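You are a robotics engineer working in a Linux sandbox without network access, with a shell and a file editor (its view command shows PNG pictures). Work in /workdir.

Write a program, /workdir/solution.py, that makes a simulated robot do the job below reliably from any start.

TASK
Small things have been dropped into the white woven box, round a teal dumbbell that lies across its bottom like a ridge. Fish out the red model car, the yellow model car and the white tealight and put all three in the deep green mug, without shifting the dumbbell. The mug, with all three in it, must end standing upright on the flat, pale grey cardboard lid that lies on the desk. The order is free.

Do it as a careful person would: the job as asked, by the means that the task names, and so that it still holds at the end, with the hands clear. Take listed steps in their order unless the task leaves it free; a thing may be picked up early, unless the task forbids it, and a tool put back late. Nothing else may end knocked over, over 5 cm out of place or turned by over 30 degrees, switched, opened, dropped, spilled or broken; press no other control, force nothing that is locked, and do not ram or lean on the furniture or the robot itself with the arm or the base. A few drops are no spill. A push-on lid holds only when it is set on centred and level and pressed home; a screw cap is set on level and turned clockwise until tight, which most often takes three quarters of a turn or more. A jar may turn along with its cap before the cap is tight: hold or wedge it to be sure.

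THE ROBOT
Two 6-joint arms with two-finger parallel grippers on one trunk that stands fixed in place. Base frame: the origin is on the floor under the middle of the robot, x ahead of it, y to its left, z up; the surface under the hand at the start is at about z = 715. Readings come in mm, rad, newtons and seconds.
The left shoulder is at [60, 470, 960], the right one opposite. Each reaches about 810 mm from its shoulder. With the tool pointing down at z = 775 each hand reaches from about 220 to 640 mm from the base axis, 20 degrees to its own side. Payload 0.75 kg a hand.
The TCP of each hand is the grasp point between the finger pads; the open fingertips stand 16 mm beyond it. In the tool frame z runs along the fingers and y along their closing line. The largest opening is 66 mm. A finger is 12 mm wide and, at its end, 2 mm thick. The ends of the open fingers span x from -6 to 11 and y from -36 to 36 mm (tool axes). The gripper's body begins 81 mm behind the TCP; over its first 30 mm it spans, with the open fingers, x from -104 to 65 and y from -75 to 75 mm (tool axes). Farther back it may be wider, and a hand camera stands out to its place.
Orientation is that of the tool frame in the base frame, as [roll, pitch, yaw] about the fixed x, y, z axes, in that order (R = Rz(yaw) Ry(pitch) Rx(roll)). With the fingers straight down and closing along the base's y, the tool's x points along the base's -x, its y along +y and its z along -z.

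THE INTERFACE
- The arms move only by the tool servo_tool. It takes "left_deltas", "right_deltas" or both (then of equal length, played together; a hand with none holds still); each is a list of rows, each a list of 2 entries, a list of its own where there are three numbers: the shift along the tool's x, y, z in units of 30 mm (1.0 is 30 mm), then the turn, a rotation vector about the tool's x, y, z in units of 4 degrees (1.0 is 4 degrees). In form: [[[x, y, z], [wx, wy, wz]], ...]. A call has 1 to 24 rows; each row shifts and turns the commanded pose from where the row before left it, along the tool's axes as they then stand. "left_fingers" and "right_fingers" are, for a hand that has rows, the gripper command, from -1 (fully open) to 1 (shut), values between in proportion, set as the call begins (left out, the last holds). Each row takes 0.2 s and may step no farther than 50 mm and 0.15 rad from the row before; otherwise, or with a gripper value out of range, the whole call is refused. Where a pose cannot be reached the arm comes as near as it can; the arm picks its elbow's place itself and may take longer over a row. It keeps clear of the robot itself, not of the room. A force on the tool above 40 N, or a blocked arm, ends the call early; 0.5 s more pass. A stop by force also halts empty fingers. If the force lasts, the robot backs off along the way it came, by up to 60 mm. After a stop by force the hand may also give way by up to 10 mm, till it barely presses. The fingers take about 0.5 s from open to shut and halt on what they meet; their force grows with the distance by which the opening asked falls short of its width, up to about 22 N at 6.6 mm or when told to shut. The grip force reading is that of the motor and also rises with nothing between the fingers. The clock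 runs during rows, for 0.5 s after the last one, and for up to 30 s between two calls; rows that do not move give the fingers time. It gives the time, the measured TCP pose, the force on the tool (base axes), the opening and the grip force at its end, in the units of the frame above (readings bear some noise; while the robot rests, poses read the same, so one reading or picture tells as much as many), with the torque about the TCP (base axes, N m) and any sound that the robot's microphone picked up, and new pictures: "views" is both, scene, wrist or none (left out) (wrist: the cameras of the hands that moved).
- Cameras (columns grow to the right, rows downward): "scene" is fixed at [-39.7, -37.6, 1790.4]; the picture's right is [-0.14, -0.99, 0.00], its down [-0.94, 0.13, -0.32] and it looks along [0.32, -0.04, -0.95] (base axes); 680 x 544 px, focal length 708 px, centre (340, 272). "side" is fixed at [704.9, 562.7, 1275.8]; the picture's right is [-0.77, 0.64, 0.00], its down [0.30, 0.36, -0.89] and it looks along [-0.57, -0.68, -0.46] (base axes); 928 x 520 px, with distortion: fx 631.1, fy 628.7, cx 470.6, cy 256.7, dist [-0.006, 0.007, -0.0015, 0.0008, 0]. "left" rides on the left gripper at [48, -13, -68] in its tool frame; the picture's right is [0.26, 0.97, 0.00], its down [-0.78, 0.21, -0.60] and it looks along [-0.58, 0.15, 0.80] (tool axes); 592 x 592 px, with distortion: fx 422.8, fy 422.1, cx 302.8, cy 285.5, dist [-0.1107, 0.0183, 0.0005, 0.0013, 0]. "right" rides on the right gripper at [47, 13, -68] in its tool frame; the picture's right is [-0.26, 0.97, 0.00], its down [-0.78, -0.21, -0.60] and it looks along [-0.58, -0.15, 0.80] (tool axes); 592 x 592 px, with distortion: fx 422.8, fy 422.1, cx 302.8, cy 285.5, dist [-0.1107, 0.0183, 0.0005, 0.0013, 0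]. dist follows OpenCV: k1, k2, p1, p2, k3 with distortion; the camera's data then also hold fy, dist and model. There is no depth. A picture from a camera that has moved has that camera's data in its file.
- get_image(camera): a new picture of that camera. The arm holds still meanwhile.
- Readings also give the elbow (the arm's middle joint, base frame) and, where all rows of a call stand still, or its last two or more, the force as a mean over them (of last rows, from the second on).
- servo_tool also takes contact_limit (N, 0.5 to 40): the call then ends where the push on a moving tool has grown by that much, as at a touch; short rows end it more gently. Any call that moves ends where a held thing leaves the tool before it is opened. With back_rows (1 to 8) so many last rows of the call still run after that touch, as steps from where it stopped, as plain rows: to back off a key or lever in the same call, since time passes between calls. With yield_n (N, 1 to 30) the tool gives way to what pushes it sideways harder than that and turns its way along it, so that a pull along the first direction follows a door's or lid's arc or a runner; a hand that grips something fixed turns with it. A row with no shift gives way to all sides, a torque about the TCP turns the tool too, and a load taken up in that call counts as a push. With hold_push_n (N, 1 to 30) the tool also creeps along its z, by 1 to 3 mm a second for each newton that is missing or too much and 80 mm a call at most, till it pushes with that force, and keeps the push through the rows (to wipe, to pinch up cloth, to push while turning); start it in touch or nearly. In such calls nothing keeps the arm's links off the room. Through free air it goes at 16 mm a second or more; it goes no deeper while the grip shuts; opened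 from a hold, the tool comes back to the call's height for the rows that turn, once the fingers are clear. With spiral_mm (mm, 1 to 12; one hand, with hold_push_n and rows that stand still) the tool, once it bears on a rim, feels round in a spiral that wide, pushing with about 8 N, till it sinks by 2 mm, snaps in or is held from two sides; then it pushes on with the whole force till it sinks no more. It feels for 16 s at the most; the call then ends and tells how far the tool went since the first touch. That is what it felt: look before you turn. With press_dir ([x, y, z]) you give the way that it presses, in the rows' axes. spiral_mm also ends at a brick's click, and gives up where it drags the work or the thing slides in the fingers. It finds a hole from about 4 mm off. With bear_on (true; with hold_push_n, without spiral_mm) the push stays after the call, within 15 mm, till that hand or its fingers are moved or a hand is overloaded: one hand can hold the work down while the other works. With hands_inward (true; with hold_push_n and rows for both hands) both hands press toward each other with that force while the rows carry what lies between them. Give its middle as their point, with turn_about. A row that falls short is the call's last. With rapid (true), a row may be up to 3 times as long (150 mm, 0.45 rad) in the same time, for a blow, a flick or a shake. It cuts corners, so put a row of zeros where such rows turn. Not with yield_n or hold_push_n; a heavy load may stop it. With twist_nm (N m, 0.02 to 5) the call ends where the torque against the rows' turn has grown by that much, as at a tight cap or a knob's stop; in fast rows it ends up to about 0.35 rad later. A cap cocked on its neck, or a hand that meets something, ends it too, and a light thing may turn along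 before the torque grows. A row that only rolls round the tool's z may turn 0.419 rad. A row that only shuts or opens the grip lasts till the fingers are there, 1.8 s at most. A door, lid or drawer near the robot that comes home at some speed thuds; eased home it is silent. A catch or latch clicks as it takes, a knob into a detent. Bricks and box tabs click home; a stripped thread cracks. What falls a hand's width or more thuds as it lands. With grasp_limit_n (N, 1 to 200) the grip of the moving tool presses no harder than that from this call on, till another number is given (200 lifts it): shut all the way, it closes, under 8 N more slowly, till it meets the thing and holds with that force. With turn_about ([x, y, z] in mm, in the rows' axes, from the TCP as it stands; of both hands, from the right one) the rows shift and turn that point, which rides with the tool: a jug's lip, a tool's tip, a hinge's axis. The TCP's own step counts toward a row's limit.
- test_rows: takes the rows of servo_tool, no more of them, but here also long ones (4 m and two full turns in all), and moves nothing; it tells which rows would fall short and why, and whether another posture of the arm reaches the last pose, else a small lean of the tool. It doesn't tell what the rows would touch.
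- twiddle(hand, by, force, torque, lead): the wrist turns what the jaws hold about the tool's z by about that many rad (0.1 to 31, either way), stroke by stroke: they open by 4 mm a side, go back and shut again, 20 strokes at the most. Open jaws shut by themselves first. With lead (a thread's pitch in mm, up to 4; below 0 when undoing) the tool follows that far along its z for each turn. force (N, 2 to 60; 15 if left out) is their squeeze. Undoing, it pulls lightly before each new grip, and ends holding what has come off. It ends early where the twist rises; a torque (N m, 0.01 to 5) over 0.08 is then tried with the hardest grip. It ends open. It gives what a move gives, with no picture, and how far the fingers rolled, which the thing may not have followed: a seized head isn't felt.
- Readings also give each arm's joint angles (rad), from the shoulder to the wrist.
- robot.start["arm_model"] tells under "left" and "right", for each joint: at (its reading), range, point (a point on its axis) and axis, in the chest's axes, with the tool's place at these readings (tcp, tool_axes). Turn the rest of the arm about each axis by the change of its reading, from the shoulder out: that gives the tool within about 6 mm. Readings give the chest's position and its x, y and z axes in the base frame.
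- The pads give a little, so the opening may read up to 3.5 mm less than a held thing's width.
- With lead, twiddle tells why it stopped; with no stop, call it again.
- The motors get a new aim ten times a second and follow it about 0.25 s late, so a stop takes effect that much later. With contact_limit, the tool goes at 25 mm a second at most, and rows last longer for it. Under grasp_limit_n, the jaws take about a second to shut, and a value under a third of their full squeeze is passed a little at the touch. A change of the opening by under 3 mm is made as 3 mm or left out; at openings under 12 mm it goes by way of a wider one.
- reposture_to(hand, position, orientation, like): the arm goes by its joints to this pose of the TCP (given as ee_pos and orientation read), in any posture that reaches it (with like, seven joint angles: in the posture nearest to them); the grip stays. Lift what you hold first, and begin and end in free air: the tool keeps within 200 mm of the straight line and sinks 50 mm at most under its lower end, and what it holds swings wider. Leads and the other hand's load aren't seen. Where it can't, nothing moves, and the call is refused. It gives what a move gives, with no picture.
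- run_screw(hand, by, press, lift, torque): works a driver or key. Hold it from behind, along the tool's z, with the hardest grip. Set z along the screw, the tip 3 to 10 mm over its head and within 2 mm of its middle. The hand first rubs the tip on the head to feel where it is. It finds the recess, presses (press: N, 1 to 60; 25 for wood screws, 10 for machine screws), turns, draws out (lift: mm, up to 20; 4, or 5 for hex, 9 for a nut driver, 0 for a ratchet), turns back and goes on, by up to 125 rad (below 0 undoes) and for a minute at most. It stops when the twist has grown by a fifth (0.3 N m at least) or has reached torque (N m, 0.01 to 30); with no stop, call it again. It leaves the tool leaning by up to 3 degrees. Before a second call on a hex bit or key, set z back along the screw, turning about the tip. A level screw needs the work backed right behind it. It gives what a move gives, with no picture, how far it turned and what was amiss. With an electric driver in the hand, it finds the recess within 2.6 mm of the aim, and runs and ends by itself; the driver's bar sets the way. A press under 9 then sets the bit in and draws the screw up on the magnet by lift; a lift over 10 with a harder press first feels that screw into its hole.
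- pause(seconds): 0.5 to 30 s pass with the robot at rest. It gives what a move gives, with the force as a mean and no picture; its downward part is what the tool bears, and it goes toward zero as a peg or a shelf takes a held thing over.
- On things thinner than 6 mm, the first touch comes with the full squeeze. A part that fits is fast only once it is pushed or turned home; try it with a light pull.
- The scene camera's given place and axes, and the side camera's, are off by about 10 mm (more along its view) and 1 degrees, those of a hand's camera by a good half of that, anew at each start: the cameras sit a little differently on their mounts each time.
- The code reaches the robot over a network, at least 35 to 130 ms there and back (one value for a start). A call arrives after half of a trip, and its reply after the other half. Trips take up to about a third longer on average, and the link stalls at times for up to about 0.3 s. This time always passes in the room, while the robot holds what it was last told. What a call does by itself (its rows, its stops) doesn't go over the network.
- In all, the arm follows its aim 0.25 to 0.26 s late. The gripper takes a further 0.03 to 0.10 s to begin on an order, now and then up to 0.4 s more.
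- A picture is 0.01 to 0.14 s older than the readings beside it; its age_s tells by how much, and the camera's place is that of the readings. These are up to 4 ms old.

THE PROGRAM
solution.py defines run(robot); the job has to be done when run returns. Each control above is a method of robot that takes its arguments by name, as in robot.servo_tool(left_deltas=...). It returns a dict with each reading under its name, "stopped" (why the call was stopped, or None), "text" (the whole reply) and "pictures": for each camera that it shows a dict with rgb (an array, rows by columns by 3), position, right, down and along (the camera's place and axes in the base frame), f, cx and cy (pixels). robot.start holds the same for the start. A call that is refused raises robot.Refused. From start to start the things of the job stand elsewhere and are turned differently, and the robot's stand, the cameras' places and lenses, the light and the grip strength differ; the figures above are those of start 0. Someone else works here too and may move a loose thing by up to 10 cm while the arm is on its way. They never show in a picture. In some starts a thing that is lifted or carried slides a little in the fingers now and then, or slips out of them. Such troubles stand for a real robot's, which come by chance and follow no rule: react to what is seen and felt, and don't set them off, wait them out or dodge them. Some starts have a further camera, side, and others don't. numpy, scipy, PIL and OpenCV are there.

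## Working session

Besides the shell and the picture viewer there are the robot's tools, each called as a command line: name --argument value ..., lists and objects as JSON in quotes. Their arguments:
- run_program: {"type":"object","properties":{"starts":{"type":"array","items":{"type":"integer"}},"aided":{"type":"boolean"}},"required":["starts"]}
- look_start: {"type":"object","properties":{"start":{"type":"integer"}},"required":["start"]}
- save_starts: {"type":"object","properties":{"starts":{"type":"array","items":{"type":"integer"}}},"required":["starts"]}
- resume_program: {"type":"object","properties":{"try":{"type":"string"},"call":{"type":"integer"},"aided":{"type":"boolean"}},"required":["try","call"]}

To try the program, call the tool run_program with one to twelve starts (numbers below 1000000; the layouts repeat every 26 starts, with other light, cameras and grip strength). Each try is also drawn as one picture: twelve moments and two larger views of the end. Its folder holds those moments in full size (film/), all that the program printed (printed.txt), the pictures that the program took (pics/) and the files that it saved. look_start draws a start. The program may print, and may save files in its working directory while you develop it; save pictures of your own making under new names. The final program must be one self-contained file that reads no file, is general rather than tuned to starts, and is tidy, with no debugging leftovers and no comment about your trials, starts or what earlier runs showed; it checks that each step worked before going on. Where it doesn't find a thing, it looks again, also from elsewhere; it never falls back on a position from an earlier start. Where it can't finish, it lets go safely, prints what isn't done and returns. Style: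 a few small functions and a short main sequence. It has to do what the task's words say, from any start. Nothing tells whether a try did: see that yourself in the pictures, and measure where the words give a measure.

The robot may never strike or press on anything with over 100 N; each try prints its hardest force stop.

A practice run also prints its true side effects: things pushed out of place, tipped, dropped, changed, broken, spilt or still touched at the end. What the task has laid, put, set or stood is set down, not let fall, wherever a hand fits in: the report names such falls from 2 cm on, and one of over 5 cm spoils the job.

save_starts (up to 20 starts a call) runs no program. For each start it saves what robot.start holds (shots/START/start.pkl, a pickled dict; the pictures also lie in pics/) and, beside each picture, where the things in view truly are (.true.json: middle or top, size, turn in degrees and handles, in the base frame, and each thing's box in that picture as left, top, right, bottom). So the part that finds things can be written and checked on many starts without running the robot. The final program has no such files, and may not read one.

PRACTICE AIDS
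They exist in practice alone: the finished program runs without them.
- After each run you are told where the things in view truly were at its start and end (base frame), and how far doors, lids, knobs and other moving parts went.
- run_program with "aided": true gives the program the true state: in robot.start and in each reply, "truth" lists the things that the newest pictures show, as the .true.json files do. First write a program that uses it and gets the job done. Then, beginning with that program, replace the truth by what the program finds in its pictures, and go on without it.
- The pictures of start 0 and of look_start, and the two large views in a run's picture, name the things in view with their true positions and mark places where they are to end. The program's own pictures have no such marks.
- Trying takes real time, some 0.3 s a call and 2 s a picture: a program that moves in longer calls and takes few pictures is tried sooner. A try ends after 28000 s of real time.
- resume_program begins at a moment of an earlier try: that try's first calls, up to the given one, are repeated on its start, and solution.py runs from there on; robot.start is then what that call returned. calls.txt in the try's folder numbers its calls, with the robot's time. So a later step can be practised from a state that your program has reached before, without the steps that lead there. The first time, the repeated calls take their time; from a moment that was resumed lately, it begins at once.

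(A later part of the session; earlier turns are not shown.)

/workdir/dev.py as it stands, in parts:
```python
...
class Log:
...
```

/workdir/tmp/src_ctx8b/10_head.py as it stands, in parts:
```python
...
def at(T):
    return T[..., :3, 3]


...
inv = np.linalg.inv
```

```bash
cd /workdir && cat src/60_plan.py; cat dev.py; cat build.sh; cat tmp/early.py; wc src/*
```

```text
# ---------------------------------------------------------------- planning

AWKWARD = 20.0                                  # plans that cost more than this come too near to something
RANDOM = np.random.default_rng(1)
FINGER = finger((0, 6, 13, 22, 33, 46, 62, 80))
BODY = np.concatenate([grid((-26, 29), np.linspace(-76, 76, 11), (-80,)), grid((-8, 10), (-76, 76), (-80,)),
                       grid((-26, 29), (-76, 76), (-95, -110)), grid((-106, -88, -70, -52), (-26, 0, 26), (-91,)),
                       grid((-106,), (-26, 26), (-110, -130)), ring(36, -135, 8), ring(36, -170, 8)])
CAR_HULL = np.concatenate([grid((-30, 30), (-13, 13), (-5, 5)), grid((-18, 18), (-11, 11), (-15, 15)),
                           grid((-24, 24), (-15.5, 15.5), (-6, 6))])
HULLS = {"tealight": np.concatenate([ring(19, -8.5, 12), ring(19, 8.5, 12)]), **dict.fromkeys(CARS, CAR_HULL)}


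def optimise(cost, low, high, count=2500):
    """Random search that closes in on the cheapest of the parameter rows. Returns it with its cost."""
    low, high = np.array(low, float), np.array(high, float)
    x = RANDOM.uniform(low, high, (count, len(low)))
    for k in range(7):
        costs = in_parts(cost, x, 600)
        best = x[np.argsort(costs)[:24 >> k // 2]]
        x = np.clip(RANDOM.normal(RANDOM.choice(best, 500), (high - low) * 0.12 * 0.6 ** k), low, high)
        x[:len(best)] = best
    return best[0], costs.min()


def crowding(distance, comfort):
    """A cost of 1 at the comfortable distance that grows steeply below it, to 30 at a touch."""
    t = 3.4 * (1 - distance / comfort)
    return np.exp(np.minimum(t, 3.4)) * (1 + np.maximum(t - 3.4, 0))


def hand_points(arm, poses, opening):
    """Points on the fingers, and points on the gripper's body and its cameras."""
    one = FINGER + vec(y=np.asarray(opening)[..., None] / 2)
    fingers = np.concatenate([one * (1, -1, 1), one], -2)
    camera = grid((46, 68), (-12, 12), (-65, -80)) + (0, arm.mount[1, 3], 0)
    return place(poses, fingers), place(poses, np.concatenate([BODY, camera]))


def descent_cost(arm, room, name, poses, opening):
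    """How near a hand that comes straight down to the thing gets to all else, and to the arm's limits."""
    fingers, body = hand_points(arm, poses, opening)
    within, others = in_box(room, at(room[name])), [other for other in LOOSE if other != name]
    swept = np.concatenate([fingers, fingers[:, ::3] + 20 * UP], 1)
    near = [np.minimum(gap(room, points, ["dumbbell", "mug"]), wall_gap(room, points, within)).min(1)
            for points in (swept, body)]
    return (crowding(near[0], 8) + crowding(near[1], 11) + crowding(gap(room, swept, others).min(1), 4)
            + strain(arm, poses, lifted(poses)) + abs(arm.joints(poses)[:, 5]) / 200)


def strain(arm, *poses):
    """The cost of poses near or beyond the arm's limits."""
    return crowding(np.min([arm.spare(pose) for pose in poses], 0) + 1, 4)


def detour(arm, poses):
    """How far the joints have to turn to get to the poses."""
    return norm(arm.joints(poses) - arm.joints(arm.pose))


def aimed(arm, target, turned, distance):
    """The pose with this turn from which the camera sees the target over the fingertips."""
    sight = (turned @ arm.mount @ shift(vec(0, -0.3, 0.95) * np.asarray(distance)[..., None]))
    return lifted(shift(target - at(sight)) @ turned)


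def plan_look(arm, room, target, radius, earlier=()):
    """A steep view of what lies round the target, from another side than the earlier views."""
    def poses(x):
        return aimed(arm, target, downward(*x[:, :3].T), x[:, 3])

    def cost(x):
        P = poses(x)
        eyes = at(P @ arm.mount)
        way = unit(eyes - target)
        hidden = ~in_sight(room, target + ring(radius, 0, 5), eyes[:, None])
        alike = sum(np.exp(-(norm(way - unit(at(view.pose) - target)) / 0.3) ** 2) for view in earlier)
        return (strain(arm, P) + 4 * hidden.mean(1) + 4 * alike + ((90 - slope(way)) / 30) ** 2 + detour(arm, P) / 150
                + ((norm(eyes - target) - 220 - radius) / 120) ** 2 + 2 * (norm(x[:, 1:3]) / 32) ** 8)

    return poses(optimise(cost, (-180, -32, -32, 200), (180, 32, 32, 480), 800)[0][None])[0]


def lookout(arm, pose, target):
    """The pose a little over this one from which the camera has the target well in its picture."""
    poses = shift(vec(z=np.arange(55, 29, -5))) @ pose
    seen = at(inv(poses @ arm.mount) @ shift(target))
    return poses[np.argmax(np.minimum(seen[:, 1] / seen[:, 2], -0.42))]


def plan_grasp(arm, room, name):
    """The pose and opening with which the fingers come straight down round the thing, clear of all else.
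    Sought are the hand's turn and lean, the thing's place between the fingertips, and the opening."""
    thing, leeway = room[name], 1.0 if name == "tealight" else 4.0

    def poses(x):
        return shift(at(thing)) @ downward(*x[:, :3].T) @ shift(x[:, 3:6] - FINGERTIP)

    def cost(x):
        P = poses(x)
        fingers, _ = hand_points(arm, P, x[:, 6])
        closing, across = P[:, :3, 1] @ thing[:3, :3], P[:, :3, 0] @ thing[:3, :3]
        if name == "tealight":
            askew, pitch = np.minimum(slope(closing), 90 - slope(closing)), (90 - slope(P[:, :3, 2])) / 18
        else:                                   # a car is taken aslant, so that it can go into the mug end first
            askew, pitch = angle(abs(closing[:, 1:]).max(1)), (angle(abs(across[:, 0])) - 21) / 10
        tips = (fingers[..., 2] - ground(room, fingers)).min(1)
        between = place(P, FINGERTIP + grid((-6, 6), np.linspace(-0.5, 0.5, 13), (0,)) * vec(1, x[:, 6:]))
        return (descent_cost(arm, room, name, P, x[:, 6]) + crowding(gap(room, fingers, [name]).min(1), 4)
                + crowding(gap(room, between, ["mug"]).min(1), 6)
                + crowding(tips + 1.5, 1.5) + 0.9 * (5.5 - x[:, 5]) + norm(x[:, 3:5] / (leeway, 5)) ** 2
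                + (askew / 9) ** 2 + pitch ** 2 + (norm(x[:, 1:3]) / 40) ** 8)

    x, least = optimise(cost, (-180, -42, -42, -2 * leeway, -7, 1, 30), (180, 42, 42, 2 * leeway, 7, 5.5, 62), 5000)
    return poses(x[None])[0], x[6], least


def way_out(room, name):
    """The way from a thing to the place near it that has most room."""
    centre = at(room[name])
    spots = spread_round(centre, 70, 5) + centre[2] * UP
    spots = spots[in_box(room, spots) == in_box(room, centre)]
    free = np.minimum(gap(room, spots, [other for other in SHAPES if other != name]), 70)
    return spots[np.argmax(free - 0.15 * abs(spots[:, 0] - room["box"][0, 3]))] - centre


def plan_rake(arm, room, name):
    """The pose in which the shut fingertips rest on the thing, and the way along which they draw it.
    They press a little behind its middle, or else it would tip over."""
    way = way_out(room, name)
    spot = vec(*(at(room[name]) - 3 * way / max(norm(way), 1))[:2], place(room[name], HULLS[name])[:, 2].max())

    def poses(x):
        turned = downward(*x[:, :3].T)
        tips = place(turned, grid((-2.8, 8.2), (-2, 2), (16.5,)))
        bearing_share = np.exp(-2 * tips[..., 2:])
        return shift(spot + vec(*x[:, 3:].T) - (tips * bearing_share).sum(1) / bearing_share.sum(1)) @ turned

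    def cost(x):
        first, middle, last = (descent_cost(arm, room, name, shift(part * way) @ poses(x), 0) for part in (0, 0.5, 1))
        return first + (middle + last) / 2 + (norm(x[:, 1:3]) / 32) ** 4 + (norm(x[:, 3:]) / 2.5) ** 2

    x, least = optimise(cost, (-180, -45, -45, -6, -6), (180, 45, 45, 6, 6))
    return poses(x[None])[0], way, least


def misfit(cars, room, inside):
    """How badly cars that go in end first fit the topmost thing in the mug. They come to lie lowest with their
    upper ends on the side where that thing is highest, and along it if it is a car."""
    def upward(T):
        return T[..., :3, 0] * np.sign(T[..., 2:3, 0])

    name = max(inside, key=lambda other: room[other][2, 3])
    high = (at(room[name]) + 31 * upward(room[name]) * (name in CARS) - at(room["mug"]))[:2]
    agreement = headings(bearing(upward(cars))) @ headings(bearing(high))
    if name in CARS:
        steep = room[name][2, 0] ** 2
        return 6 * (1 - steep) * (1 - agreement ** 2) + 7 * steep * (1 - agreement)
    return norm(high) / 5 * (1 - agreement)


def plan_release(arm, room, name, held, opening):
    """The pose in which the thing, held at `held` in the tool's axes, fits down into the mug and may be let go.
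    Sought are the hand's turn and lean, and the thing's place from the middle of the rim."""
    rim, inside = at(room["mug"]), [other for other in LOOSE if other in room and in_mug(room, at(room[other]))]

    def poses(x):
        turned = downward(*x[:, :3].T)
        return shift(rim + x[:, 3:] - at(turned @ held)) @ turned

    def cost(x):
        P = poses(x)
        thing, (fingers, body) = P @ held, hand_points(arm, P, opening)
        hull = place(thing, HULLS[name]) - rim
        width, low = (norm(hull[..., :2]) - 0.35 * np.maximum(hull[..., 2], 0)).max(1), hull[..., 2].min(1)
        if name in CARS:
            posture = np.maximum(65 - slope(thing[:, :3, 0]), 0) / 12
        else:
            posture = (90 - slope(thing[:, :3, 2])) / 22
        return (crowding(34 - width, 6) + (norm(x[:, 3:5]) / 8) ** 2 + np.minimum(posture, 3) ** 2
                + crowding(gap(room, fingers, ["mug"]).min(1), 6) + crowding(gap(room, body, ["mug"]).min(1), 14)
                + crowding(wall_gap(room, np.concatenate([fingers, body], 1), False).min(1), 18)
                + crowding(gap(room, np.concatenate([fingers, hull + rim], 1), inside).min(1) + 3, 6)
                + (np.maximum(low + 25, 0) / 12) ** 2 + (np.maximum(-25 - low, 0) / 3) ** 2
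                + strain(arm, P, lifted(P)) + (norm(x[:, 1:3]) / 46) ** 8 + detour(arm, P) / 200)

    def choosy(x):
        return cost(x) + (misfit(poses(x) @ held, room, inside) if inside and name in CARS else 0)

    x = optimise(choosy, (-180, -52, -52, -10, -10, -12), (180, 52, 52, 10, 10, 45), 5000)[0][None]
    return poses(x)[0], cost(x)[0]


def plan_pinch(arm, room, goal, tried):
    """The pose that takes the mug's wall from above, away from its handle, its contents and the places tried before.
    Sought are the place round the rim, the way the hand faces, its lean along the wall, and its offset outward."""
    def poses(x):
        wall = shift(vec(36.5 + x[:, 3], 0, 2 - 12 * np.cos(np.radians(x[:, 2]))))
        hand = downward(np.where(x[:, 1] > 0, 90, -90)) @ turn("y", x[:, 2]) @ shift(vec(-FINGERTIP[0]))
        return room["mug"] @ turn("z", x[:, 0]) @ wall @ hand

    def cost(x):
        P = poses(x)
        there = shift(goal - at(room["mug"])) @ P
        fingers, body = hand_points(arm, P, 28)
        again = sum(np.exp(-(norm(at(P) - at(room["mug"] @ T)) / 25) ** 2) for T in tried)
        return (crowding(gap(room, fingers, ["mug"]).min(1), 6) + crowding(gap(room, fingers, LOOSE).min(1) + 3, 7)
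                + crowding(wall_gap(room, np.concatenate([fingers, body], 1), False).min(1), 20)
                + ((abs(x[:, 0]) - 110) / 50) ** 4 + (x[:, 2] / 15) ** 2 + 8 * again
                + strain(arm, P, lifted(P), there, lifted(there)) + abs(arm.joints(P)[:, 5]) / 200)

    return poses(optimise(cost, (-180, -1, -25, 0), (180, 1, 25, 5), 1000)[0][None])[0]
import pickle,glob,types,sys,time,json
src=''.join(open(f).read() for f in sorted(glob.glob('/workdir/src/[0-9]*.py')))
open('/workdir/tmp/built.py','w').write(src); sys.path.insert(0,'/workdir/tmp')
from built import *
import built
from mont import mont,lab
np.set_printoptions(precision=1,suppress=True,linewidth=220)
S8=(0,2,4,8,11,15,17,20)
def mkview(d):
    v=View.__new__(View); v.__dict__.update(d); v.rgb=cv2.imdecode(d["rgb"],1); v.arm=None; return v
def load8(s,run='008'):
    L=pickle.load(open(f'/workdir/runs/{run}_start{s}/log.pkl','rb'))
    rb=types.SimpleNamespace(start=L['start']); arms={h:Arm(rb,h) for h in('left','right')}
    V=[mkview(d) for d in L['views']]
    return arms,V,L['start']
def true(s,name):
    from truth import things
    return [t for t in things(s%26) if t['name']==name]
def cal8(s):
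    arms,V,st=load8(s); C,P=pickle.load(open('/workdir/tmp/cal8.pkl','rb'))[s]
    for h,a in arms.items(): a.offsets,a.mount=C[h]
    for v in V:
        if v.tag!='scene': v.arm=a=arms[v.side]; v.pose=a.forward(v.joints+a.offsets)@a.mount
    return arms,V,P
def crop(v,X,r=45,n=220):
    X=np.array(X,float); c=v.project(X); d=(X-at(v.pose))@v.pose[:3,2]; k=n/2/(r*v.K[0,0]/d)
    return cv2.warpAffine(v.rgb,np.array([[k,0,n/2-k*c[0]],[0,k,n/2-k*c[1]]]),(n,n),flags=cv2.INTER_CUBIC),lambda P:(v.project(P)-c)*k+n/2

class Log:
    def __init__(s, run, start):
        L=pickle.load(open(f'/workdir/runs/{run:03d}_start{start}/log.pkl','rb')); s.L=L
        st=L['start']; rb=types.SimpleNamespace(start=st); s.arms={h:Arm(rb,h) for h in('left','right')}
        for h,(o,m) in L['arms'].items(): s.arms[h].offsets,s.arms[h].mount=o,m
        s.V=[]
        for d in L['views']:
            v=mkview(d); v.arm=s.arms[d['side']] if 'side' in d else None; s.V.append(v)
        s.calls=L['calls']
    def thaw(s,v):
        if isinstance(v,tuple) and v and v[0]=='view': return s.V[v[1]]
        if isinstance(v,tuple) and v and v[0]=='arm':
            a=s.arms[v[1]]; a.reply={v[1]+'_ee_pos':at(v[2]),v[1]+'_orientation':Rotation.from_matrix(v[2][:3,:3]).as_euler('xyz'),v[1]+'_gripper_width':27.}; return a
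        if isinstance(v,dict): return {k:s.thaw(x) for k,x in v.items()}
        if isinstance(v,list): return [s.thaw(x) for x in v]
        return v
    def args(s,n): return s.thaw(s.calls[n][1])
    def call(s,n): return getattr(built,s.calls[n][0])(*s.args(n))
#!/bin/bash
cd /workdir; cat src/[0-9]*.py > solution.py
if [ "$1" = dev ]; then cat dev_tail.py >> solution.py; fi
python -c "import solution" && wc -l solution.py


# ---- stop early
_pick = pick
def pick(*a):
    _T['picks'] = _T.get('picks', 0) + 1
    if _T['picks'] > MAXPICKS: raise Failed('enough')
    return _pick(*a)
_search = search
def search(arms, room, name, spots):
    return _search(arms, room, name, spots[:MAXSPOTS])
MAXPICKS, MAXSPOTS = 2, 2
  110   398  3090 src/10_head.py
   84   511  3394 src/15_shapes.py
  177  1035  8367 src/20_arm.py
  105   583  4977 src/30_view.py
   88   571  4745 src/40_calib.py
  100   695  5303 src/50_find.py
  176  1316  9470 src/55_outline.py
  214  1600 11331 src/60_plan.py
  325  1884 14195 src/70_job.py
 1379  8593 64872 total
```

```bash
cd /workdir && ./build.sh && ls runs/038_start30049 runs/038_start30049/pics | head -40; head -c 2500 runs/038_start30049/calls.txt; sed -n 50,110p runs/038_start30049/calls.txt | cut -c1-260; cat dev_tail.py
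```

```text
1379 solution.py
runs/038_start30049:
calls.txt
film
film.png
pics
printed.txt
solution.py

runs/038_start30049/pics:
000_left.json
000_left.png
000_right.json
000_right.png
000_scene.json
000_scene.png
000_side.json
000_side.png
007_scene.json
007_scene.png
009_right.json
009_right.png
012_right.json
012_right.png
014_right.json
014_right.png
017_right.json
017_right.png
019_right.json
019_right.png
022_right.json
022_right.png
024_right.json
024_right.png
027_right.json
027_right.png
029_right.json
029_right.png
031_right.json
031_right.png
034_right.json
1 1.6 s servo_tool
2 5.4 s servo_tool
3 6.9 s servo_tool
4 10.9 s servo_tool
5 10.9 s get_image
6 15.2 s servo_tool
7 15.2 s get_image
8 17.4 s servo_tool
9 17.5 s get_image
10 20.9 s servo_tool
11 20.9 s get_image
12 22.5 s servo_tool
13 22.5 s get_image
14 25.3 s servo_tool
15 25.4 s get_image
16 29.1 s servo_tool
17 29.1 s get_image
18 32.5 s servo_tool
19 32.5 s get_image
20 34.7 s servo_tool
21 34.8 s get_image
22 37.0 s servo_tool
23 37.0 s get_image
24 39.2 s servo_tool
25 39.2 s get_image
26 41.8 s servo_tool
27 41.8 s get_image
28 46.8 s servo_tool
29 50.6 s servo_tool
30 50.6 s get_image
31 53.4 s servo_tool
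32 53.5 s get_image
33 56.6 s servo_tool
34 56.6 s get_image
35 59.6 s servo_tool
36 59.7 s get_image
37 62.4 s servo_tool
38 62.5 s get_image
39 66.9 s servo_tool
40 66.9 s get_image
41 70.5 s servo_tool
42 70.6 s get_image
43 72.7 s servo_tool
44 72.8 s get_image
45 75.3 s servo_tool
46 75.4 s get_image
47 78.0 s servo_tool
48 78.0 s get_image
49 81.0 s servo_tool
50 81.0 s get_image
51 103.7 s servo_tool
52 105.3 s servo_tool
53 106.1 s servo_tool
54 107.6 s servo_tool
55 107.7 s get_image
56 109.2 s servo_tool
57 110.0 s servo_tool
58 111.7 s servo_tool
59 112.7 s servo_tool
60 114.4 s servo_tool
61 115.9 s servo_tool
62 115.9 s get_image
63 121.0 s servo_tool
64 121.1 s get_image
65 122.9 s servo_tool
66 122.9 s get_image
67 127.6 s servo_tool
68 127.7 s get_image
69 133.0 s servo_tool
70 134.7 s servo_tool
71 135.5 s servo_tool
72 137.1 s servo_tool
73 137.8 s servo_tool
74 137.8 s get_image
75 139.0 s servo_tool
76 139.7 s servo_tool
77 141.5 s servo_tool
78 142.3 s servo_tool
79 143.8 s servo_tool
80 145.3 s servo_tool
81 145.3 s get_image
82 150.5 s servo_tool
83 150.5 s get_image
84 153.3 s servo_tool
85 153.3 s get_image
86 158.9 s servo_tool
87 161.5 s servo_tool
88 161.5 s get_image
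89 169.4 s servo_tool
90 171.2 s servo_tool
91 171.9 s servo_tool
92 173.5 s servo_tool
93 174.2 s servo_tool
94 174.3 s get_image
95 175.5 s servo_tool
96 176.2 s servo_tool
97 178.0 s servo_tool
98 179.0 s servo_tool
99 181.6 s servo_tool
100 182.8 s servo_tool
101 182.9 s get_image
102 185.8 s servo_tool
103 185.9 s get_image
104 189.6 s servo_tool
105 189.7 s get_image
106 192.6 s servo_tool
107 192.7 s get_image
108 202.5 s servo_tool
109 205.8 s servo_tool
110 207.8 s servo_tool
111 208.5 s servo_tool
112 209.9 s servo_tool
113 210.7 s servo_tool
114 210.7 s get_image
115 212.0 s servo_tool
116 212.8 s servo_tool
117 213.6 s servo_tool
118 214.350 81.0 s get_image
51 103.7 s servo_tool
52 105.3 s servo_tool
53 106.1 s servo_tool
54 107.6 s servo_tool
55 107.7 s get_image
56 109.2 s servo_tool
57 110.0 s servo_tool
58 111.7 s servo_tool
59 112.7 s servo_tool
60 114.4 s servo_tool
61 115.9 s servo_tool
62 115.9 s get_image
63 121.0 s servo_tool
64 121.1 s get_image
65 122.9 s servo_tool
66 122.9 s get_image
67 127.6 s servo_tool
68 127.7 s get_image
69 133.0 s servo_tool
70 134.7 s servo_tool
71 135.5 s servo_tool
72 137.1 s servo_tool
73 137.8 s servo_tool
74 137.8 s get_image
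75 139.0 s servo_tool
76 139.7 s servo_tool
77 141.5 s servo_tool
78 142.3 s servo_tool
79 143.8 s servo_tool
80 145.3 s servo_tool
81 145.3 s get_image
82 150.5 s servo_tool
83 150.5 s get_image
84 153.3 s servo_tool
85 153.3 s get_image
86 158.9 s servo_tool
87 161.5 s servo_tool
88 161.5 s get_image
89 169.4 s servo_tool
90 171.2 s servo_tool
91 171.9 s servo_tool
92 173.5 s servo_tool
93 174.2 s servo_tool
94 174.3 s get_image
95 175.5 s servo_tool
96 176.2 s servo_tool
97 178.0 s servo_tool
98 179.0 s servo_tool
99 181.6 s servo_tool
100 182.8 s servo_tool
101 182.9 s get_image
102 185.8 s servo_tool
103 185.9 s get_image
104 189.6 s servo_tool
105 189.7 s get_image
106 192.6 s servo_tool
107 192.7 s get_image
108 202.5 s servo_tool
109 205.8 s servo_tool
110 207.8 s servo_tool


# ======== dev tail
import pickle, time, traceback
np.set_printoptions(precision=1, suppress=True, linewidth=250)
_T = dict(depth=0, views=[], truth={}, now=0.0, calls=[])
def _say(*a): print('%5.0f' % _T['now'], ' ' * _T['depth'], *a, file=open('trace.txt', 'a'))
def _d(v):
    if isinstance(v, View): return 'v%s' % getattr(v, 'n', '?')
    if isinstance(v, Arm): return v.side[0].upper()
    if isinstance(v, np.ndarray) and v.shape == (4, 4):
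        z = v[:3, 2]
        if z[2] < -0.6: return '<%s y%.0f l%.0f,%.0f>' % (at(v), bearing(-v[:3, 0]), *np.degrees(np.arctan2(-z[:2], -z[2])))
        return '<%s y%.0f t%.0f sx%.0f>' % (at(v), bearing(v[:3, 0]), np.degrees(np.arccos(np.clip(z[2], -1, 1))), slope(v[:3, 0]))
    if isinstance(v, np.ndarray): return str(v) if v.size < 7 else 'arr%d' % len(v)
    if isinstance(v, (float, np.floating)): return '%.2f' % v
    if isinstance(v, (list, tuple)): return '(' + ' '.join(_d(x) for x in v[:4]) + ('..' if len(v) > 4 else '') + ')'
    if isinstance(v, dict) or v.__class__.__name__ in ('Spy',): return ''
    return str(v)
def _truth(name):
    key = {'red car': 'model car', 'yellow car': 'model car', 'lid': 'box lid'}.get(name, name); o = []
    for t in _T['truth'].get(key, []):
        c = np.array(t['centre'])
        if key == 'mug': c = c + [-19 * np.cos(np.radians(t['yaw'])), -19 * np.sin(np.radians(t['yaw'])), 48]
        o.append('%s y%.0f t%.0f' % (c, t['yaw'], t['tilt']))
    return 'TRUE ' + ' ; '.join(o) if o else ''
def _freeze(v):
    if isinstance(v, View): return ('view', v.n)
    if isinstance(v, Arm): return ('arm', v.side, v.reading)
    if isinstance(v, dict): return {k: _freeze(x) for k, x in v.items()}
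    if isinstance(v, (list, tuple)): return [_freeze(x) for x in v]
    return v if isinstance(v, (np.ndarray, str, int, float, type(None))) else None
def _wrap(fn, enter=False, keep=False, short=False):
    f = globals()[fn]
    def g(*a, **k):
        name = next((x for x in a if isinstance(x, str)), 'mug' if 'mug' in fn or fn == 'set_down' else '')
        tag = ''
        if keep: _T['calls'].append((fn, _freeze(a))); tag = '#%d' % (len(_T['calls']) - 1)
        if enter: _say('>', fn + tag, *[_d(x) for x in a])
        _T['depth'] += 1; t = time.process_time()
        try: r = f(*a, **k)
        finally: _T['depth'] -= 1
        if short: _say(fn, _d(r))
        else: _say('<' if enter else '', fn + tag, *([] if enter else [_d(x) for x in a]), '->', _d(r), '%.0fs' % (time.process_time() - t), _truth(name) if not fn.startswith('plan') else '')
        return r
    globals()[fn] = g
    for n, x in FINDERS.items():
        if x is f: FINDERS[n] = g
for _f in ('survey', 'locate', 'pick', 'drop_in', 'fetch', 'carry_mug', 'set_down', 'stand_on_lid', 'rake', 'bring_mug_near', 'search'):
    if _f in globals(): _wrap(_f, True)
for _f in ('find_car', 'find_tealight', 'find_mug', 'find_lid', 'recheck', 'in_hand', 'find_in_mug', 'plan_grasp', 'plan_release', 'plan_pinch', 'plan_rake', 'find_box', 'calibrate'):
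    if _f in globals(): _wrap(_f, keep=True)
for _f in ('fit_solid', 'find_outline', 'glimpse_dumbbell'): _wrap(_f, short=True)
_init, _reach, _grip, _move = View.__init__, Arm.reach, Arm.grip, Arm.move
def _vinit(s, picture, arm=None):
    _init(s, picture, arm); s.n = len(_T['views']); s.truth = dict(_T['truth'])
    s.rec = dict({k: x for k, x in s.__dict__.items() if k in ('K', 'pose', 'side', 'joints', 'opening', 'n', 'truth')}, rgb=cv2.imencode('.png', s.rgb)[1]); _T['views'].append(s.rec)
    if arm: _T.setdefault('arms', {})[arm.side] = arm
_cal = calibrate
def calibrate(arms, views):
    r = _cal(arms, views)
    for v in views: v.rec['pose'] = v.pose
    return r
def _vreach(s, goal, *a, **k):
    n = _T.get('n', 0); r = _reach(s, goal, *a, **k)
    _say('  reach', _d(goal), r, 'err', at(s.pose) - at(goal), 'lag', at(s.sent) - at(s.reading), 'n', _T['n'] - n, 'w', s.opening); return r
def _vgrip(s, w):
    _grip(s, w); _say('  grip %.0f' % w, '->', s.opening, 'at', at(s.pose), 'lag', at(s.sent) - at(s.reading))
_drag = Arm.drag
def _vdrag(s, touch, way):
    play = s.play
    def p(rows, **k):
        r = play(rows, **k)
        if k: _say('  pressed', at(s.pose) - at(touch), s.reply[s.side + '_wrist_force'])
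        return r
    s.play = p; _drag(s, touch, way); del s.play
Arm.drag = _vdrag
def _vmove(s, goal, *a):
    w = s.ways.copy(); p = s.pose; r = _move(s, goal, *a)
    _T.setdefault('moves', []).append((_T['now'], s.side, p, goal, s.pose, w, s.ways.copy(), s.joints(s.sent) - s.joints(s.reading), s.joints(s.pose) - s.joints(goal))); return r
View.__init__, Arm.reach, Arm.grip, Arm.move = _vinit, _vreach, _vgrip, _vmove
class Spy:
    def __init__(s, robot): s.robot, s.start = robot, robot.start
    def __getattr__(s, n):
        f = getattr(s.robot, n)
        if not callable(f) or isinstance(f, type): return f
        def g(**k):
            r = f(**k); _T['now'] = r.get('time_s', _T['now']); _T['n'] = _T.get('n', 0) + 1
            if r.get('stopped'): _say('!! STOP', r['stopped'][:120], 'call', _T['n'])
            if r.get('truth'):
                new = {}
                for t in r['truth']: new.setdefault(t['name'], []).append(t)
                _T['truth'] = new
                for t in r['truth']:
                    n, c = t['name'], np.array(t['centre'], float)
                    if 'wheels' in n: continue
                    old = _T.setdefault('last', {}).setdefault(n, [])
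                    k = int(np.argmin([norm(c - o) for o in old])) if old else None
                    if k is None or (len(old) < len(new[n]) and norm(c - old[k]) > 40): old.append(c)
                    elif norm(c - old[k]) > 4:
                        if len(old) > 1 and len(new[n]) > 1: k = int(np.argmax([min(norm(o - np.array(u['centre'])) for u in new[n]) for o in old]))
                        if c[2] < 800 and old[k][2] < 800 and not (_T.get('carry') and n in ('mug', 'model car', 'tealight') and c[1] < _T['carry']): _say('** MOVED', n, old[k], c, 'yaw', t['yaw'], 'tilt', t['tilt'])
                        old[k] = c
            return r
        return g
_sol = stand_on_lid
def stand_on_lid(arms, room):
    _T['carry'] = room['box'][1, 3] - 160; _sol(arms, room)
_run = run
def run(robot):
    try: _run(Spy(robot))
    except Exception: _say(traceback.format_exc()); print(traceback.format_exc()[-400:])
    V = _T['views']; arms = {h: (a.offsets, a.mount) for h, a in _T['arms'].items()}
    import resource; _say('peak MB', resource.getrusage(0).ru_maxrss // 1024)
    st = {k: v for k, v in robot.start.items() if k != 'text'}
    st['pictures'] = {k: {a: b for a, b in p.items() if a != 'rgb'} for k, p in st['pictures'].items()}
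    pickle.dump(dict(views=V, arms=arms, start=st, calls=_T['calls'], moves=_T.get('moves')), open('log.pkl', 'wb'))
```

```bash
cd /workdir && cat > tmp/probe.py <<'EOF'
import numpy as np
def show(r):
    print({k: r[k] for k in r if k.startswith('left_') })
    for t in r.get('truth', []):
        if t['name'] in ('tealight', 'model car', 'dumbbell') or 'box' in t['name'] or 'basket' in t['name']: print('  ', t['name'], t['centre'], t['yaw'], t['tilt'])
def run(robot):
    show(robot.start)
    show(robot.get_image(camera='left'))
    show(robot.get_image(camera='scene'))
    STILL = [[0,0,0],[0,0,0]]
    for f in (-0.3, 0.0, 0.3, 1.0):
        show(robot.servo_tool(left_deltas=[STILL]*4, left_fingers=f, views='both'))
EOF
cp tmp/probe.py solution.py
```

```text
(no output)
```

resume_program --try "runs/038_start30049" --call 58 --aided true

```text
start 30049: the program ran to its end; ended at 118 s after 6 calls; force stops 0; side effects: none; picture: runs/040_start30049/film.png
truly, at the start (base frame, mm): model car middle [380.0, 230.0, 738.0], turned -90.0 degrees; mug middle [401.0, -84.0, 762.0], turned -155.0 degrees; model car middle [340.0, 70.0, 738.0], turned -90.0 degrees; tealight middle [420.0, 70.0, 731.0], turned -90.0 degrees; box lid middle [330.0, -285.0, 721.0], turned 2.0 degrees; dumbbell middle [380.0, 150.0, 756.0], turned 0.0 degrees; woven box middle [380.0, 150.0, 782.0], turned -90.0 degrees; model car rear wheels middle [340.0, 89.0, 729.0], turned to -0.0 degrees (shut 0.0, open 360.0); model car front wheels middle [340.0, 51.0, 729.0], turned to -0.0 degrees (shut 0.0, open 360.0); model car front wheels middle [380.0, 211.0, 729.0], turned to -0.0 degrees (shut 0.0, open 360.0); model car rear wheels middle [380.0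, 249.0, 729.0], turned to -0.0 degrees (shut 0.0, open 360.0); timer dial middle [574.0, -16.0, 759.0], turned to 0.0 degrees (shut 0.0, open 270.0); massage ball middle [610.0, 140.0, 752.0], turned -90.0 degrees; massage ball middle [610.0, 220.0, 752.0], turned -90.0 degrees; ball tray middle [610.0, 180.0, 730.0], turned -90.0 degrees; stretch timer middle [570.0, -50.0, 733.0], turned -90.0 degrees
truly, at the end (base frame, mm): model car middle [380.0, 230.0, 738.0], turned -90.0 degrees; mug middle [401.0, -84.0, 762.0], turned -155.0 degrees; model car middle [340.0, 70.0, 738.0], turned -90.0 degrees; tealight middle [420.0, 70.0, 731.0], turned -90.0 degrees; box lid middle [330.0, -285.0, 721.0], turned 2.0 degrees; dumbbell middle [380.0, 150.0, 756.0], turned 0.0 degrees; woven box middle [380.0, 150.0, 782.0], turned -90.0 degrees; model car front wheels middle [340.0, 51.0, 729.0], turned to 0.0 degrees (shut 0.0, open 360.0); model car rear wheels middle [340.0, 89.0, 729.0], turned to 0.0 degrees (shut 0.0, open 360.0); timer dial middle [574.0, -16.0, 759.0], turned to 0.0 degrees (shut 0.0, open 270.0); stretch timer middle [570.0, -50.0, 733.0], turned -90.0 degrees; massage ball middle [610.0, 140.0, 752.0], turned -90.0 degrees; start key middle [557.0, -95.0, 751.0], slid to -0.0 (shut 0.0, open 2.0); ball tray middle [610.0, 180.0, 730.0], turned -90.0 degrees; massage ball middle [610.0, 220.0, 752.0], turned -90.0 degrees; hourglass middle [685.0, -155.0, 777.0], turned -90.0 degrees
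truly, parts that move: model car rear wheels turns from 0 (shut) to 360 (open) degrees: -0 at the start, -0 to -0 on the way, 0 at the end; model car front wheels turns from 0 (shut) to 360 (open) degrees: -0 at the start, -0 to -0 on the way, 0 at the end; model car front wheels turns from 0 (shut) to 360 (open) degrees: -0 at the start, -0 to -0 on the way, 0 at the end; model car rear wheels turns from 0 (shut) to 360 (open) degrees: -0 at the start, -0 to -0 on the way, 0 at the end; timer dial turns from 0 (shut) to 270 (open) degrees: 0 at the start, 0 to 0 on the way, 0 at the end; start key slides from 0 (shut) to 2 (open) mm: -0 at the start, -0 to -0 on the way, -0 at the end; model car rear wheels turns from 0 (shut) to 360 (open) degrees: -0 at the start, -0 to -0 on the way, 0 at the end; model car front wheels turns from 0 (shut) to 360 (open) degrees: -0 at the start, -0 to -0 on the way, 0 at the end
0.0, 150.0, 756.0] 0.0 0
   woven box [380.0, 150.0, 782.0] -90.0 0
{'left_ee_pos': [423.4, 68.6, 876.6], 'left_orientation': [-3.135, 0.005, 1.618], 'left_wrist_force': [-2.3, 2.1, -8.1], 'left_mean force': [-2.8, 3.75, -8.44], 'left_torque': [-0.14, -0.3, 0.0], 'left_gripper_width': 43.0, 'left_grasp_force': 0.0, 'left_joint angles': [0.833, 0.75, 0.0, 1.031, 0.009, 1.361, -0.695], 'left_elbow': [227.1, 286.8, 1139.1]}
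   model car [380.0, 230.0, 738.0] -90.0 0
   model car [340.0, 70.0, 738.0] -90.0 0
   tealight [420.0, 70.0, 731.0] -90.0 0
   box lid [330.0, -285.0, 721.0] 2.0 0
   dumbbell [380.0, 150.0, 756.0] 0.0 0
   woven box [380.0, 150.0, 782.0] -90.0 0
{'left_ee_pos': [423.5, 68.5, 877.2], 'left_orientation': [-3.136, 0.007, 1.618], 'left_wrist_force': [7.9, -8.6, -4.4], 'left_mean force': [5.85, -6.26, -5.65], 'left_torque': [0.19, 0.02, -0.04], 'left_gripper_width': 33.0, 'left_grasp_force': 0.0, 'left_joint angles': [0.833, 0.749, 0.0, 1.03, 0.009, 1.361, -0.695], 'left_elbow': [227.1, 286.8, 1139.1]}
   model car [380.0, 230.0, 738.0] -90.0 0
   model car [340.0, 70.0, 738.0] -90.0 0
   tealight [420.0, 70.0, 731.0] -90.0 0
   box lid [330.0, -285.0, 721.0] 2.0 0
   dumbbell [380.0, 150.0, 756.0] 0.0 0
   woven box [380.0, 150.0, 782.0] -90.0 0
{'left_ee_pos': [423.7, 68.1, 877.8], 'left_orientation': [-3.136, 0.009, 1.618], 'left_wrist_force': [8.6, -10.8, -3.6], 'left_mean force': [9.12, -9.88, -4.37], 'left_torque': [0.27, 0.12, -0.03], 'left_gripper_width': 23.0, 'left_grasp_force': 0.0, 'left_joint angles': [0.833, 0.749, 0.0, 1.03, 0.009, 1.36, -0.695], 'left_elbow': [227.1, 286.8, 1139.1]}
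   model car [380.0, 230.0, 738.0] -90.0 0
   model car [340.0, 70.0, 738.0] -90.0 0
   tealight [420.0, 70.0, 731.0] -90.0 0
   box lid [330.0, -285.0, 721.0] 2.0 0
   dumbbell [380.0, 150.0, 756.0] 0.0 0
   woven box [380.0, 150.0, 782.0] -90.0 0
{'left_ee_pos': [424.0, 68.1, 878.7], 'left_orientation': [-3.136, 0.009, 1.618], 'left_wrist_force': [0.5, -0.6, -6.2], 'left_mean force': [1.99, -2.88, -5.97], 'left_torque': [-0.17, -0.27, -0.01], 'left_gripper_width': 0.0, 'left_grasp_force': 25.6, 'left_joint angles': [0.833, 0.747, 0.0, 1.03, 0.009, 1.361, -0.695], 'left_elbow': [227.1, 287.0, 1139.9]}
   model car [380.0, 230.0, 738.0] -90.0 0
   model car [340.0, 70.0, 738.0] -90.0 0
   tealight [420.0, 70.0, 731.0] -90.0 0
   box lid [330.0, -285.0, 721.0] 2.0 0
   dumbbell [380.0, 150.0, 756.0] 0.0 0
   woven box [380.0, 150.0, 782.0] -90.0 0
```

```bash
cd /workdir && head -c 1500 runs/040_start30049/printed.txt; ls runs/038_start30049/pics | tr '\n' ' ' | head -c 1500; cat src/40_calib.py; grep -n "calibrate" runs/039_start30049/trace.txt; python - <<'EOF'
from dev import *
L=Log(39,30049)
for h,a in L.arms.items(): print(h,a.offsets, at(inv(a.nominal_mount)@a.mount))
EOF
```

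```text
{'left_ee_pos': [422.8, 69.3, 874.1], 'left_orientation': [-3.133, 0.002, 1.623], 'left_wrist_force': [-1.3, 3.0, -8.0], 'left_torque': [-0.16, -0.27, -0.01], 'left_gripper_width': 57.0, 'left_grasp_force': 0.0, 'left_joint angles': [0.831, 0.75, 0.0, 1.037, 0.009, 1.358, -0.689], 'left_elbow': [227.1, 286.8, 1139.1]}
   model car [380.0, 230.0, 738.0] -90.0 0
   model car [340.0, 70.0, 738.0] -90.0 0
   tealight [420.0, 70.0, 731.0] -90.0 0
   box lid [330.0, -285.0, 721.0] 2.0 0
   dumbbell [380.0, 150.0, 756.0] 0.0 0
   woven box [380.0, 150.0, 782.0] -90.0 0
{}
   model car [380.0, 230.0, 738.0] -90.0 0
   model car [340.0, 70.0, 738.0] -90.0 0
   tealight [420.0, 70.0, 731.0] -90.0 0
   box lid [330.0, -285.0, 721.0] 2.0 0
   dumbbell [380.0, 150.0, 756.0] 0.0 0
   woven box [380.0, 150.0, 782.0] -90.0 0
{}
   model car [380.0, 230.0, 738.0] -90.0 0
   model car [340.0, 70.0, 738.0] -90.0 0
   tealight [420.0, 70.0, 731.0] -90.0 0
   box lid [330.0, -285.0, 721.0] 2.0 0
   dumbbell [380.0, 150.0, 756.0] 0.0 0
   woven box [380.0, 150.0, 782.0] -90.0 0
{'left_ee_pos': [423.4, 68.6, 876.6], 'left_orientation': [-3.135, 0.005, 1.618], 'left_wrist_force': [-2.3, 2.1, -8.1], 'left_mean force': [-2.8, 3.75, -8.44], 'left_torque': [-0.14, -0.3, 0.0], 'left_gripper_width': 43.0, 'left_grasp_force': 0.0, 'left_joint angles': [0.833, 0.75, 0.0, 1.031, 0.009, 1.361, -0.695], 'left_elbow': [227.1, 286.8, 1139.1]}
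   model car [380.0, 230.0, 738.0] -90.0 0
   model car [340.0, 70.0, 000_left.json 000_left.png 000_right.json 000_right.png 000_scene.json 000_scene.png 000_side.json 000_side.png 007_scene.json 007_scene.png 009_right.json 009_right.png 012_right.json 012_right.png 014_right.json 014_right.png 017_right.json 017_right.png 019_right.json 019_right.png 022_right.json 022_right.png 024_right.json 024_right.png 027_right.json 027_right.png 029_right.json 029_right.png 031_right.json 031_right.png 034_right.json 034_right.png 038_left.json 038_left.png 041_left.json 041_left.png 043_left.json 043_left.png 046_left.json 046_left.png 048_left.json 048_left.png 051_left.json 051_left.png 053_left.json 053_left.png 056_left.json 056_left.png 058_left.json 058_left.png 061_left.json 061_left.png 063_left.json 063_left.png 069_left.json 069_left.png 078_left.json 078_left.png 080_left.json 080_left.png 083_left.json 083_left.png 085_left.json 085_left.png 092_left.json 092_left.png 100_left.json 100_left.png 103_left.json 103_left.png 105_left.json 105_left.png 109_left.json 109_left.png 116_left.json 116_left.png 124_left.json 124_left.png 126_left.json 126_left.png 129_left.json 129_left.png 131_left.json 131_left.png 139_left.json 139_left.png 158_left.json 158_left.png 161_left.json 161_left.png 163_left.json 163_left.png 165_left.json 165_left.png 171_left.json 171_left.png 178_left.json 178_left.png 182_left.json 182_left.png 184_left.json 184_left.png 186_left.json 186_left.png 192_left.json 192_left.png 199_left.json 199_left.png 202_left.json 

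# ---------------------------------------------------------------- calibration

def match_features(views):
    """Pairs of like spots in different views: the two views' numbers and the two rays."""
    found, pairs = [], []
    sift = cv2.SIFT_create(1500, contrastThreshold=0.02, enable_precise_upscale=True)
    for view in views:
        grey = cv2.createCLAHE(2, (4, 4)).apply(cv2.cvtColor(view.rgb, cv2.COLOR_RGB2GRAY))
        spots, looks = sift.detectAndCompute(grey, None)
        found.append((cv2.KeyPoint_convert(spots).astype(float), np.sqrt(looks / looks.sum(1, keepdims=True))))
    for i, j in itertools.combinations(range(len(views)), 2):
        gaps = 2 - 2 * found[i][1] @ found[j][1].T
        rows, best = np.arange(len(gaps)), gaps.argmin(1)
        least = gaps[rows, best]
        gaps[rows, best] = 2
        rival = np.minimum(gaps.min(1), gaps.min(0)[best])
        a, b = found[i][0], found[j][0][best]
        good = (least < 0.6 * rival) & (norm(a - b) > 3)
        pairs.append((np.full(good.sum(), i), np.full(good.sum(), j), views[i].rays(a[good]), views[j].rays(b[good])))
    return [np.concatenate(column) for column in zip(*pairs)]


def intersect(cameras, pairs):
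    """For each pair of rays, by how many pixels they miss each other, and where they meet."""
    i, j, a, b = pairs
    a, b = np.einsum("nij,nj->ni", cameras[i, :3, :3], a), np.einsum("nij,nj->ni", cameras[j, :3, :3], b)
    base = at(cameras[j]) - at(cameras[i])
    na, nb, across = np.cross(base, a), np.cross(base, b), np.cross(a, b)
    depth = (nb * across).sum(1) / (across ** 2).sum(1)
    return 420 * (na * b).sum(1) / np.hypot(norm(na), norm(nb)), at(cameras[i]) + a * depth[:, None]


TIP_WAYS = headings(np.array([[-70, -55, -40, -25, -10], [-110, -125, -140, -155, -170]]))


def fingertip_reach(views):
    """How far each finger, the dark shape that all views share, reaches into the picture in several directions."""
    bright = np.percentile([view.rgb.max(2) for view in views], 80, axis=0)
    dark = cv2.morphologyEx((bright < 0.62 * np.median(bright[:200])).astype(np.uint8), cv2.MORPH_OPEN, np.ones((3, 3)))
    _, labels = cv2.connectedComponents(dark)
    height, width = dark.shape
    reach = []
    for ways, columns in zip(TIP_WAYS, (slice(0, width // 8), slice(-width // 8, None))):
        finger = np.bincount(labels[height // 2:, columns].ravel(), minlength=2)[1:].argmax() + 1
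        reach.append((np.argwhere(labels == finger)[:, ::-1] @ ways.T).max(0))
    return np.array(reach)


def calibrate(arms, views):
    """Finds the joints' offsets and the cameras' mounts that make the views agree with each other and with the
    fingertips that they show. Returns the points in the room that were matched, and whether the fit is sound."""
    own = [[k for k, view in enumerate(views) if view.side == arm.side] for arm in arms]
    reach = [fingertip_reach([views[k] for k in mine]) for mine in own]
    tips = np.array([[vec(x, side * y, 16.5) for x in (-2.5, 8) for y in (33.4, 35.4)] for side in (-1, 1)])
    spread = np.tile([1.2, 0.6, 0.6, 2.5, 1.5, 2, 3, 3, 6, 0.7, 0.7, 0.7], len(arms))
    pairs = match_features(views)

    def model(x):
        cameras, mounts, tip_errors = np.zeros((len(views), 4, 4)), [], []
        for arm, mine, seen, y in zip(arms, own, reach, x.reshape(-1, 12)):
            mounts.append(arm.nominal_mount @ shift(y[6:9]) @ spin(y[9:]))
            cameras[mine] = arm.forward(np.array([views[k].joints for k in mine]) + y[:6]) @ mounts[-1]
            p = place(inv(mounts[-1]), tips) @ views[mine[0]].K.T
            tip_errors.append((p[..., :2] / p[..., 2:] @ TIP_WAYS.transpose(0, 2, 1)).max(1) - seen)
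        return cameras, mounts, np.ravel(tip_errors)

    def errors(x, scale):
        cameras, _, tip_errors = model(x)
        misses = softened(intersect(cameras, pairs)[0], scale) / scale if scale else []
        return np.concatenate([misses, softened(tip_errors, 4), x / spread])

    x = np.zeros(len(spread))
    for scale in (0, 12, 5, 2, 1):
        x = least_squares(errors, x, args=(scale,), x_scale=spread, max_nfev=20).x
        if scale:
            keep = abs(intersect(model(x)[0], pairs)[0]) < 5 * scale
            pairs = [column[keep] for column in pairs]
    cameras, mounts, tip_errors = model(x)
    for arm, mount, y in zip(arms, mounts, x.reshape(-1, 12)):
        arm.mount, arm.offsets = mount, y[:6]
    for view, camera in zip(views, cameras):
        view.pose = camera
    misses, points = intersect(cameras, pairs)
    good = abs(misses) < 1.5
    enough = all((np.isin(pairs[0], mine) & np.isin(pairs[1], mine) & good).sum() > 120 for mine in own)
    return points[good], enough and np.percentile(abs(tip_errors), 90) < 4
5:   82    calibrate#0 (L R) (v1 v2 v3 v4..) -> (arr1750 True) 8s 
left [-0.6  0.5 -0.5  1.1 -0.5 -0.2] [-1.1 -6.5 -7.2]
right [ 0.6  0.6  0.1 -1.8 -0.8  2. ] [ 0.9  3.6 -1.9]
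```

```bash
cd /workdir && cat > solution.py <<'EOF'
import numpy as np
def show(r):
    print({k: r[k] for k in ('left_ee_pos','left_orientation','left_wrist_force','left_torque','left_gripper_width') if k in r})
def run(robot):
    show(robot.start)
    robot.get_image(camera='left'); robot.get_image(camera='scene')
    try: robot.get_image(camera='side')
    except Exception as e: print(e)
EOF
```

```text
(no output)
```

resume_program --try "runs/038_start30049" --call 57 --aided true

```text
start 30049: the program ran to its end; ended at 110 s after 3 calls; force stops 0; side effects: woven box is still touched; picture: runs/041_start30049/film.png
truly, at the start (base frame, mm): model car middle [380.0, 230.0, 738.0], turned -90.0 degrees; mug middle [401.0, -84.0, 762.0], turned -155.0 degrees; model car middle [340.0, 70.0, 738.0], turned -90.0 degrees; tealight middle [420.0, 70.0, 731.0], turned -90.0 degrees; box lid middle [330.0, -285.0, 721.0], turned 2.0 degrees; dumbbell middle [380.0, 150.0, 756.0], turned 0.0 degrees; woven box middle [380.0, 150.0, 782.0], turned -90.0 degrees; model car rear wheels middle [340.0, 89.0, 729.0], turned to -0.0 degrees (shut 0.0, open 360.0); model car front wheels middle [340.0, 51.0, 729.0], turned to -0.0 degrees (shut 0.0, open 360.0); model car front wheels middle [380.0, 211.0, 729.0], turned to -0.0 degrees (shut 0.0, open 360.0); model car rear wheels middle [380.0, 249.0, 729.0], turned to -0.0 degrees (shut 0.0, open 360.0); timer dial middle [574.0, -16.0, 759.0], turned to 0.0 degrees (shut 0.0, open 270.0); massage ball middle [610.0, 140.0, 752.0], turned -90.0 degrees; massage ball middle [610.0, 220.0, 752.0], turned -90.0 degrees; ball tray middle [610.0, 180.0, 730.0], turned -90.0 degrees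; stretch timer middle [570.0, -50.0, 733.0], turned -90.0 degrees
truly, at the end (base frame, mm): model car middle [380.0, 230.0, 738.0], turned -90.0 degrees; mug middle [401.0, -84.0, 762.0], turned -155.0 degrees; model car middle [340.0, 70.0, 738.0], turned -90.0 degrees; tealight middle [420.0, 70.0, 731.0], turned -90.0 degrees; box lid middle [330.0, -285.0, 721.0], turned 2.0 degrees; dumbbell middle [380.0, 150.0, 756.0], turned 0.0 degrees; model car front wheels middle [340.0, 51.0, 729.0], turned to 0.0 degrees (shut 0.0, open 360.0); woven box middle [380.0, 150.0, 782.0], turned -90.0 degrees; model car rear wheels middle [340.0, 89.0, 729.0], turned to 0.0 degrees (shut 0.0, open 360.0); timer dial middle [574.0, -16.0, 759.0], turned to 0.0 degrees (shut 0.0, open 270.0); stretch timer middle [570.0, -50.0, 733.0], turned -90.0 degrees; massage ball middle [610.0, 140.0, 752.0], turned -90.0 degrees; start key middle [557.0, -95.0, 751.0], slid to -0.0 (shut 0.0, open 2.0); ball tray middle [610.0, 180.0, 730.0], turned -90.0 degrees; massage ball middle [610.0, 220.0, 752.0], turned -90.0 degrees; resistance tube grip middle [698.0, 246.0, 728.0], turned -90.0 degrees
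truly, parts that move: model car rear wheels turns from 0 (shut) to 360 (open) degrees: -0 at the start, -0 to -0 on the way, 0 at the end; model car front wheels turns from 0 (shut) to 360 (open) degrees: -0 at the start, -0 to -0 on the way, 0 at the end; model car front wheels turns from 0 (shut) to 360 (open) degrees: -0 at the start, -0 to -0 on the way, 0 at the end; model car rear wheels turns from 0 (shut) to 360 (open) degrees: -0 at the start, -0 to -0 on the way, 0 at the end; timer dial turns from 0 (shut) to 270 (open) degrees: 0 at the start, 0 to 0 on the way, 0 at the end; start key slides from 0 (shut) to 2 (open) mm: -0 at the start, -0 to -0 on the way, -0 at the end; model car rear wheels turns from 0 (shut) to 360 (open) degrees: -0 at the start, -0 to -0 on the way, 0 at the end; model car front wheels turns from 0 (shut) to 360 (open) degrees: -0 at the start, -0 to -0 on the way, 0 at the end
{'left_ee_pos': [424.2, 67.9, 774.2], 'left_orientation': [3.126, 0.037, 1.648], 'left_wrist_force': [-0.6, 0.0, 21.7], 'left_torque': [0.04, -1.6, 0.63], 'left_gripper_width': 57.0}
```

```bash
cd /workdir && ./build.sh; ls runs/041_start30049/pics runs/041_start30049/film; python - <<'EOF'
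import cv2,glob,numpy as np
fs=sorted(glob.glob('runs/041_start30049/pics/*.png'))
print(fs)
EOF
```

```text
1379 solution.py
runs/041_start30049/film:
00_0s.png
01_11s.png
02_17s.png
03_29s.png
04_35s.png
05_47s.png
06_53s.png
07_67s.png
08_73s.png
09_104s.png
10_109s.png
11_110s.png

runs/041_start30049/pics:
074_left.json
074_left.png
075_scene.json
075_scene.png
076_side.json
076_side.png
['runs/041_start30049/pics/074_left.png', 'runs/041_start30049/pics/075_scene.png', 'runs/041_start30049/pics/076_side.png']
```

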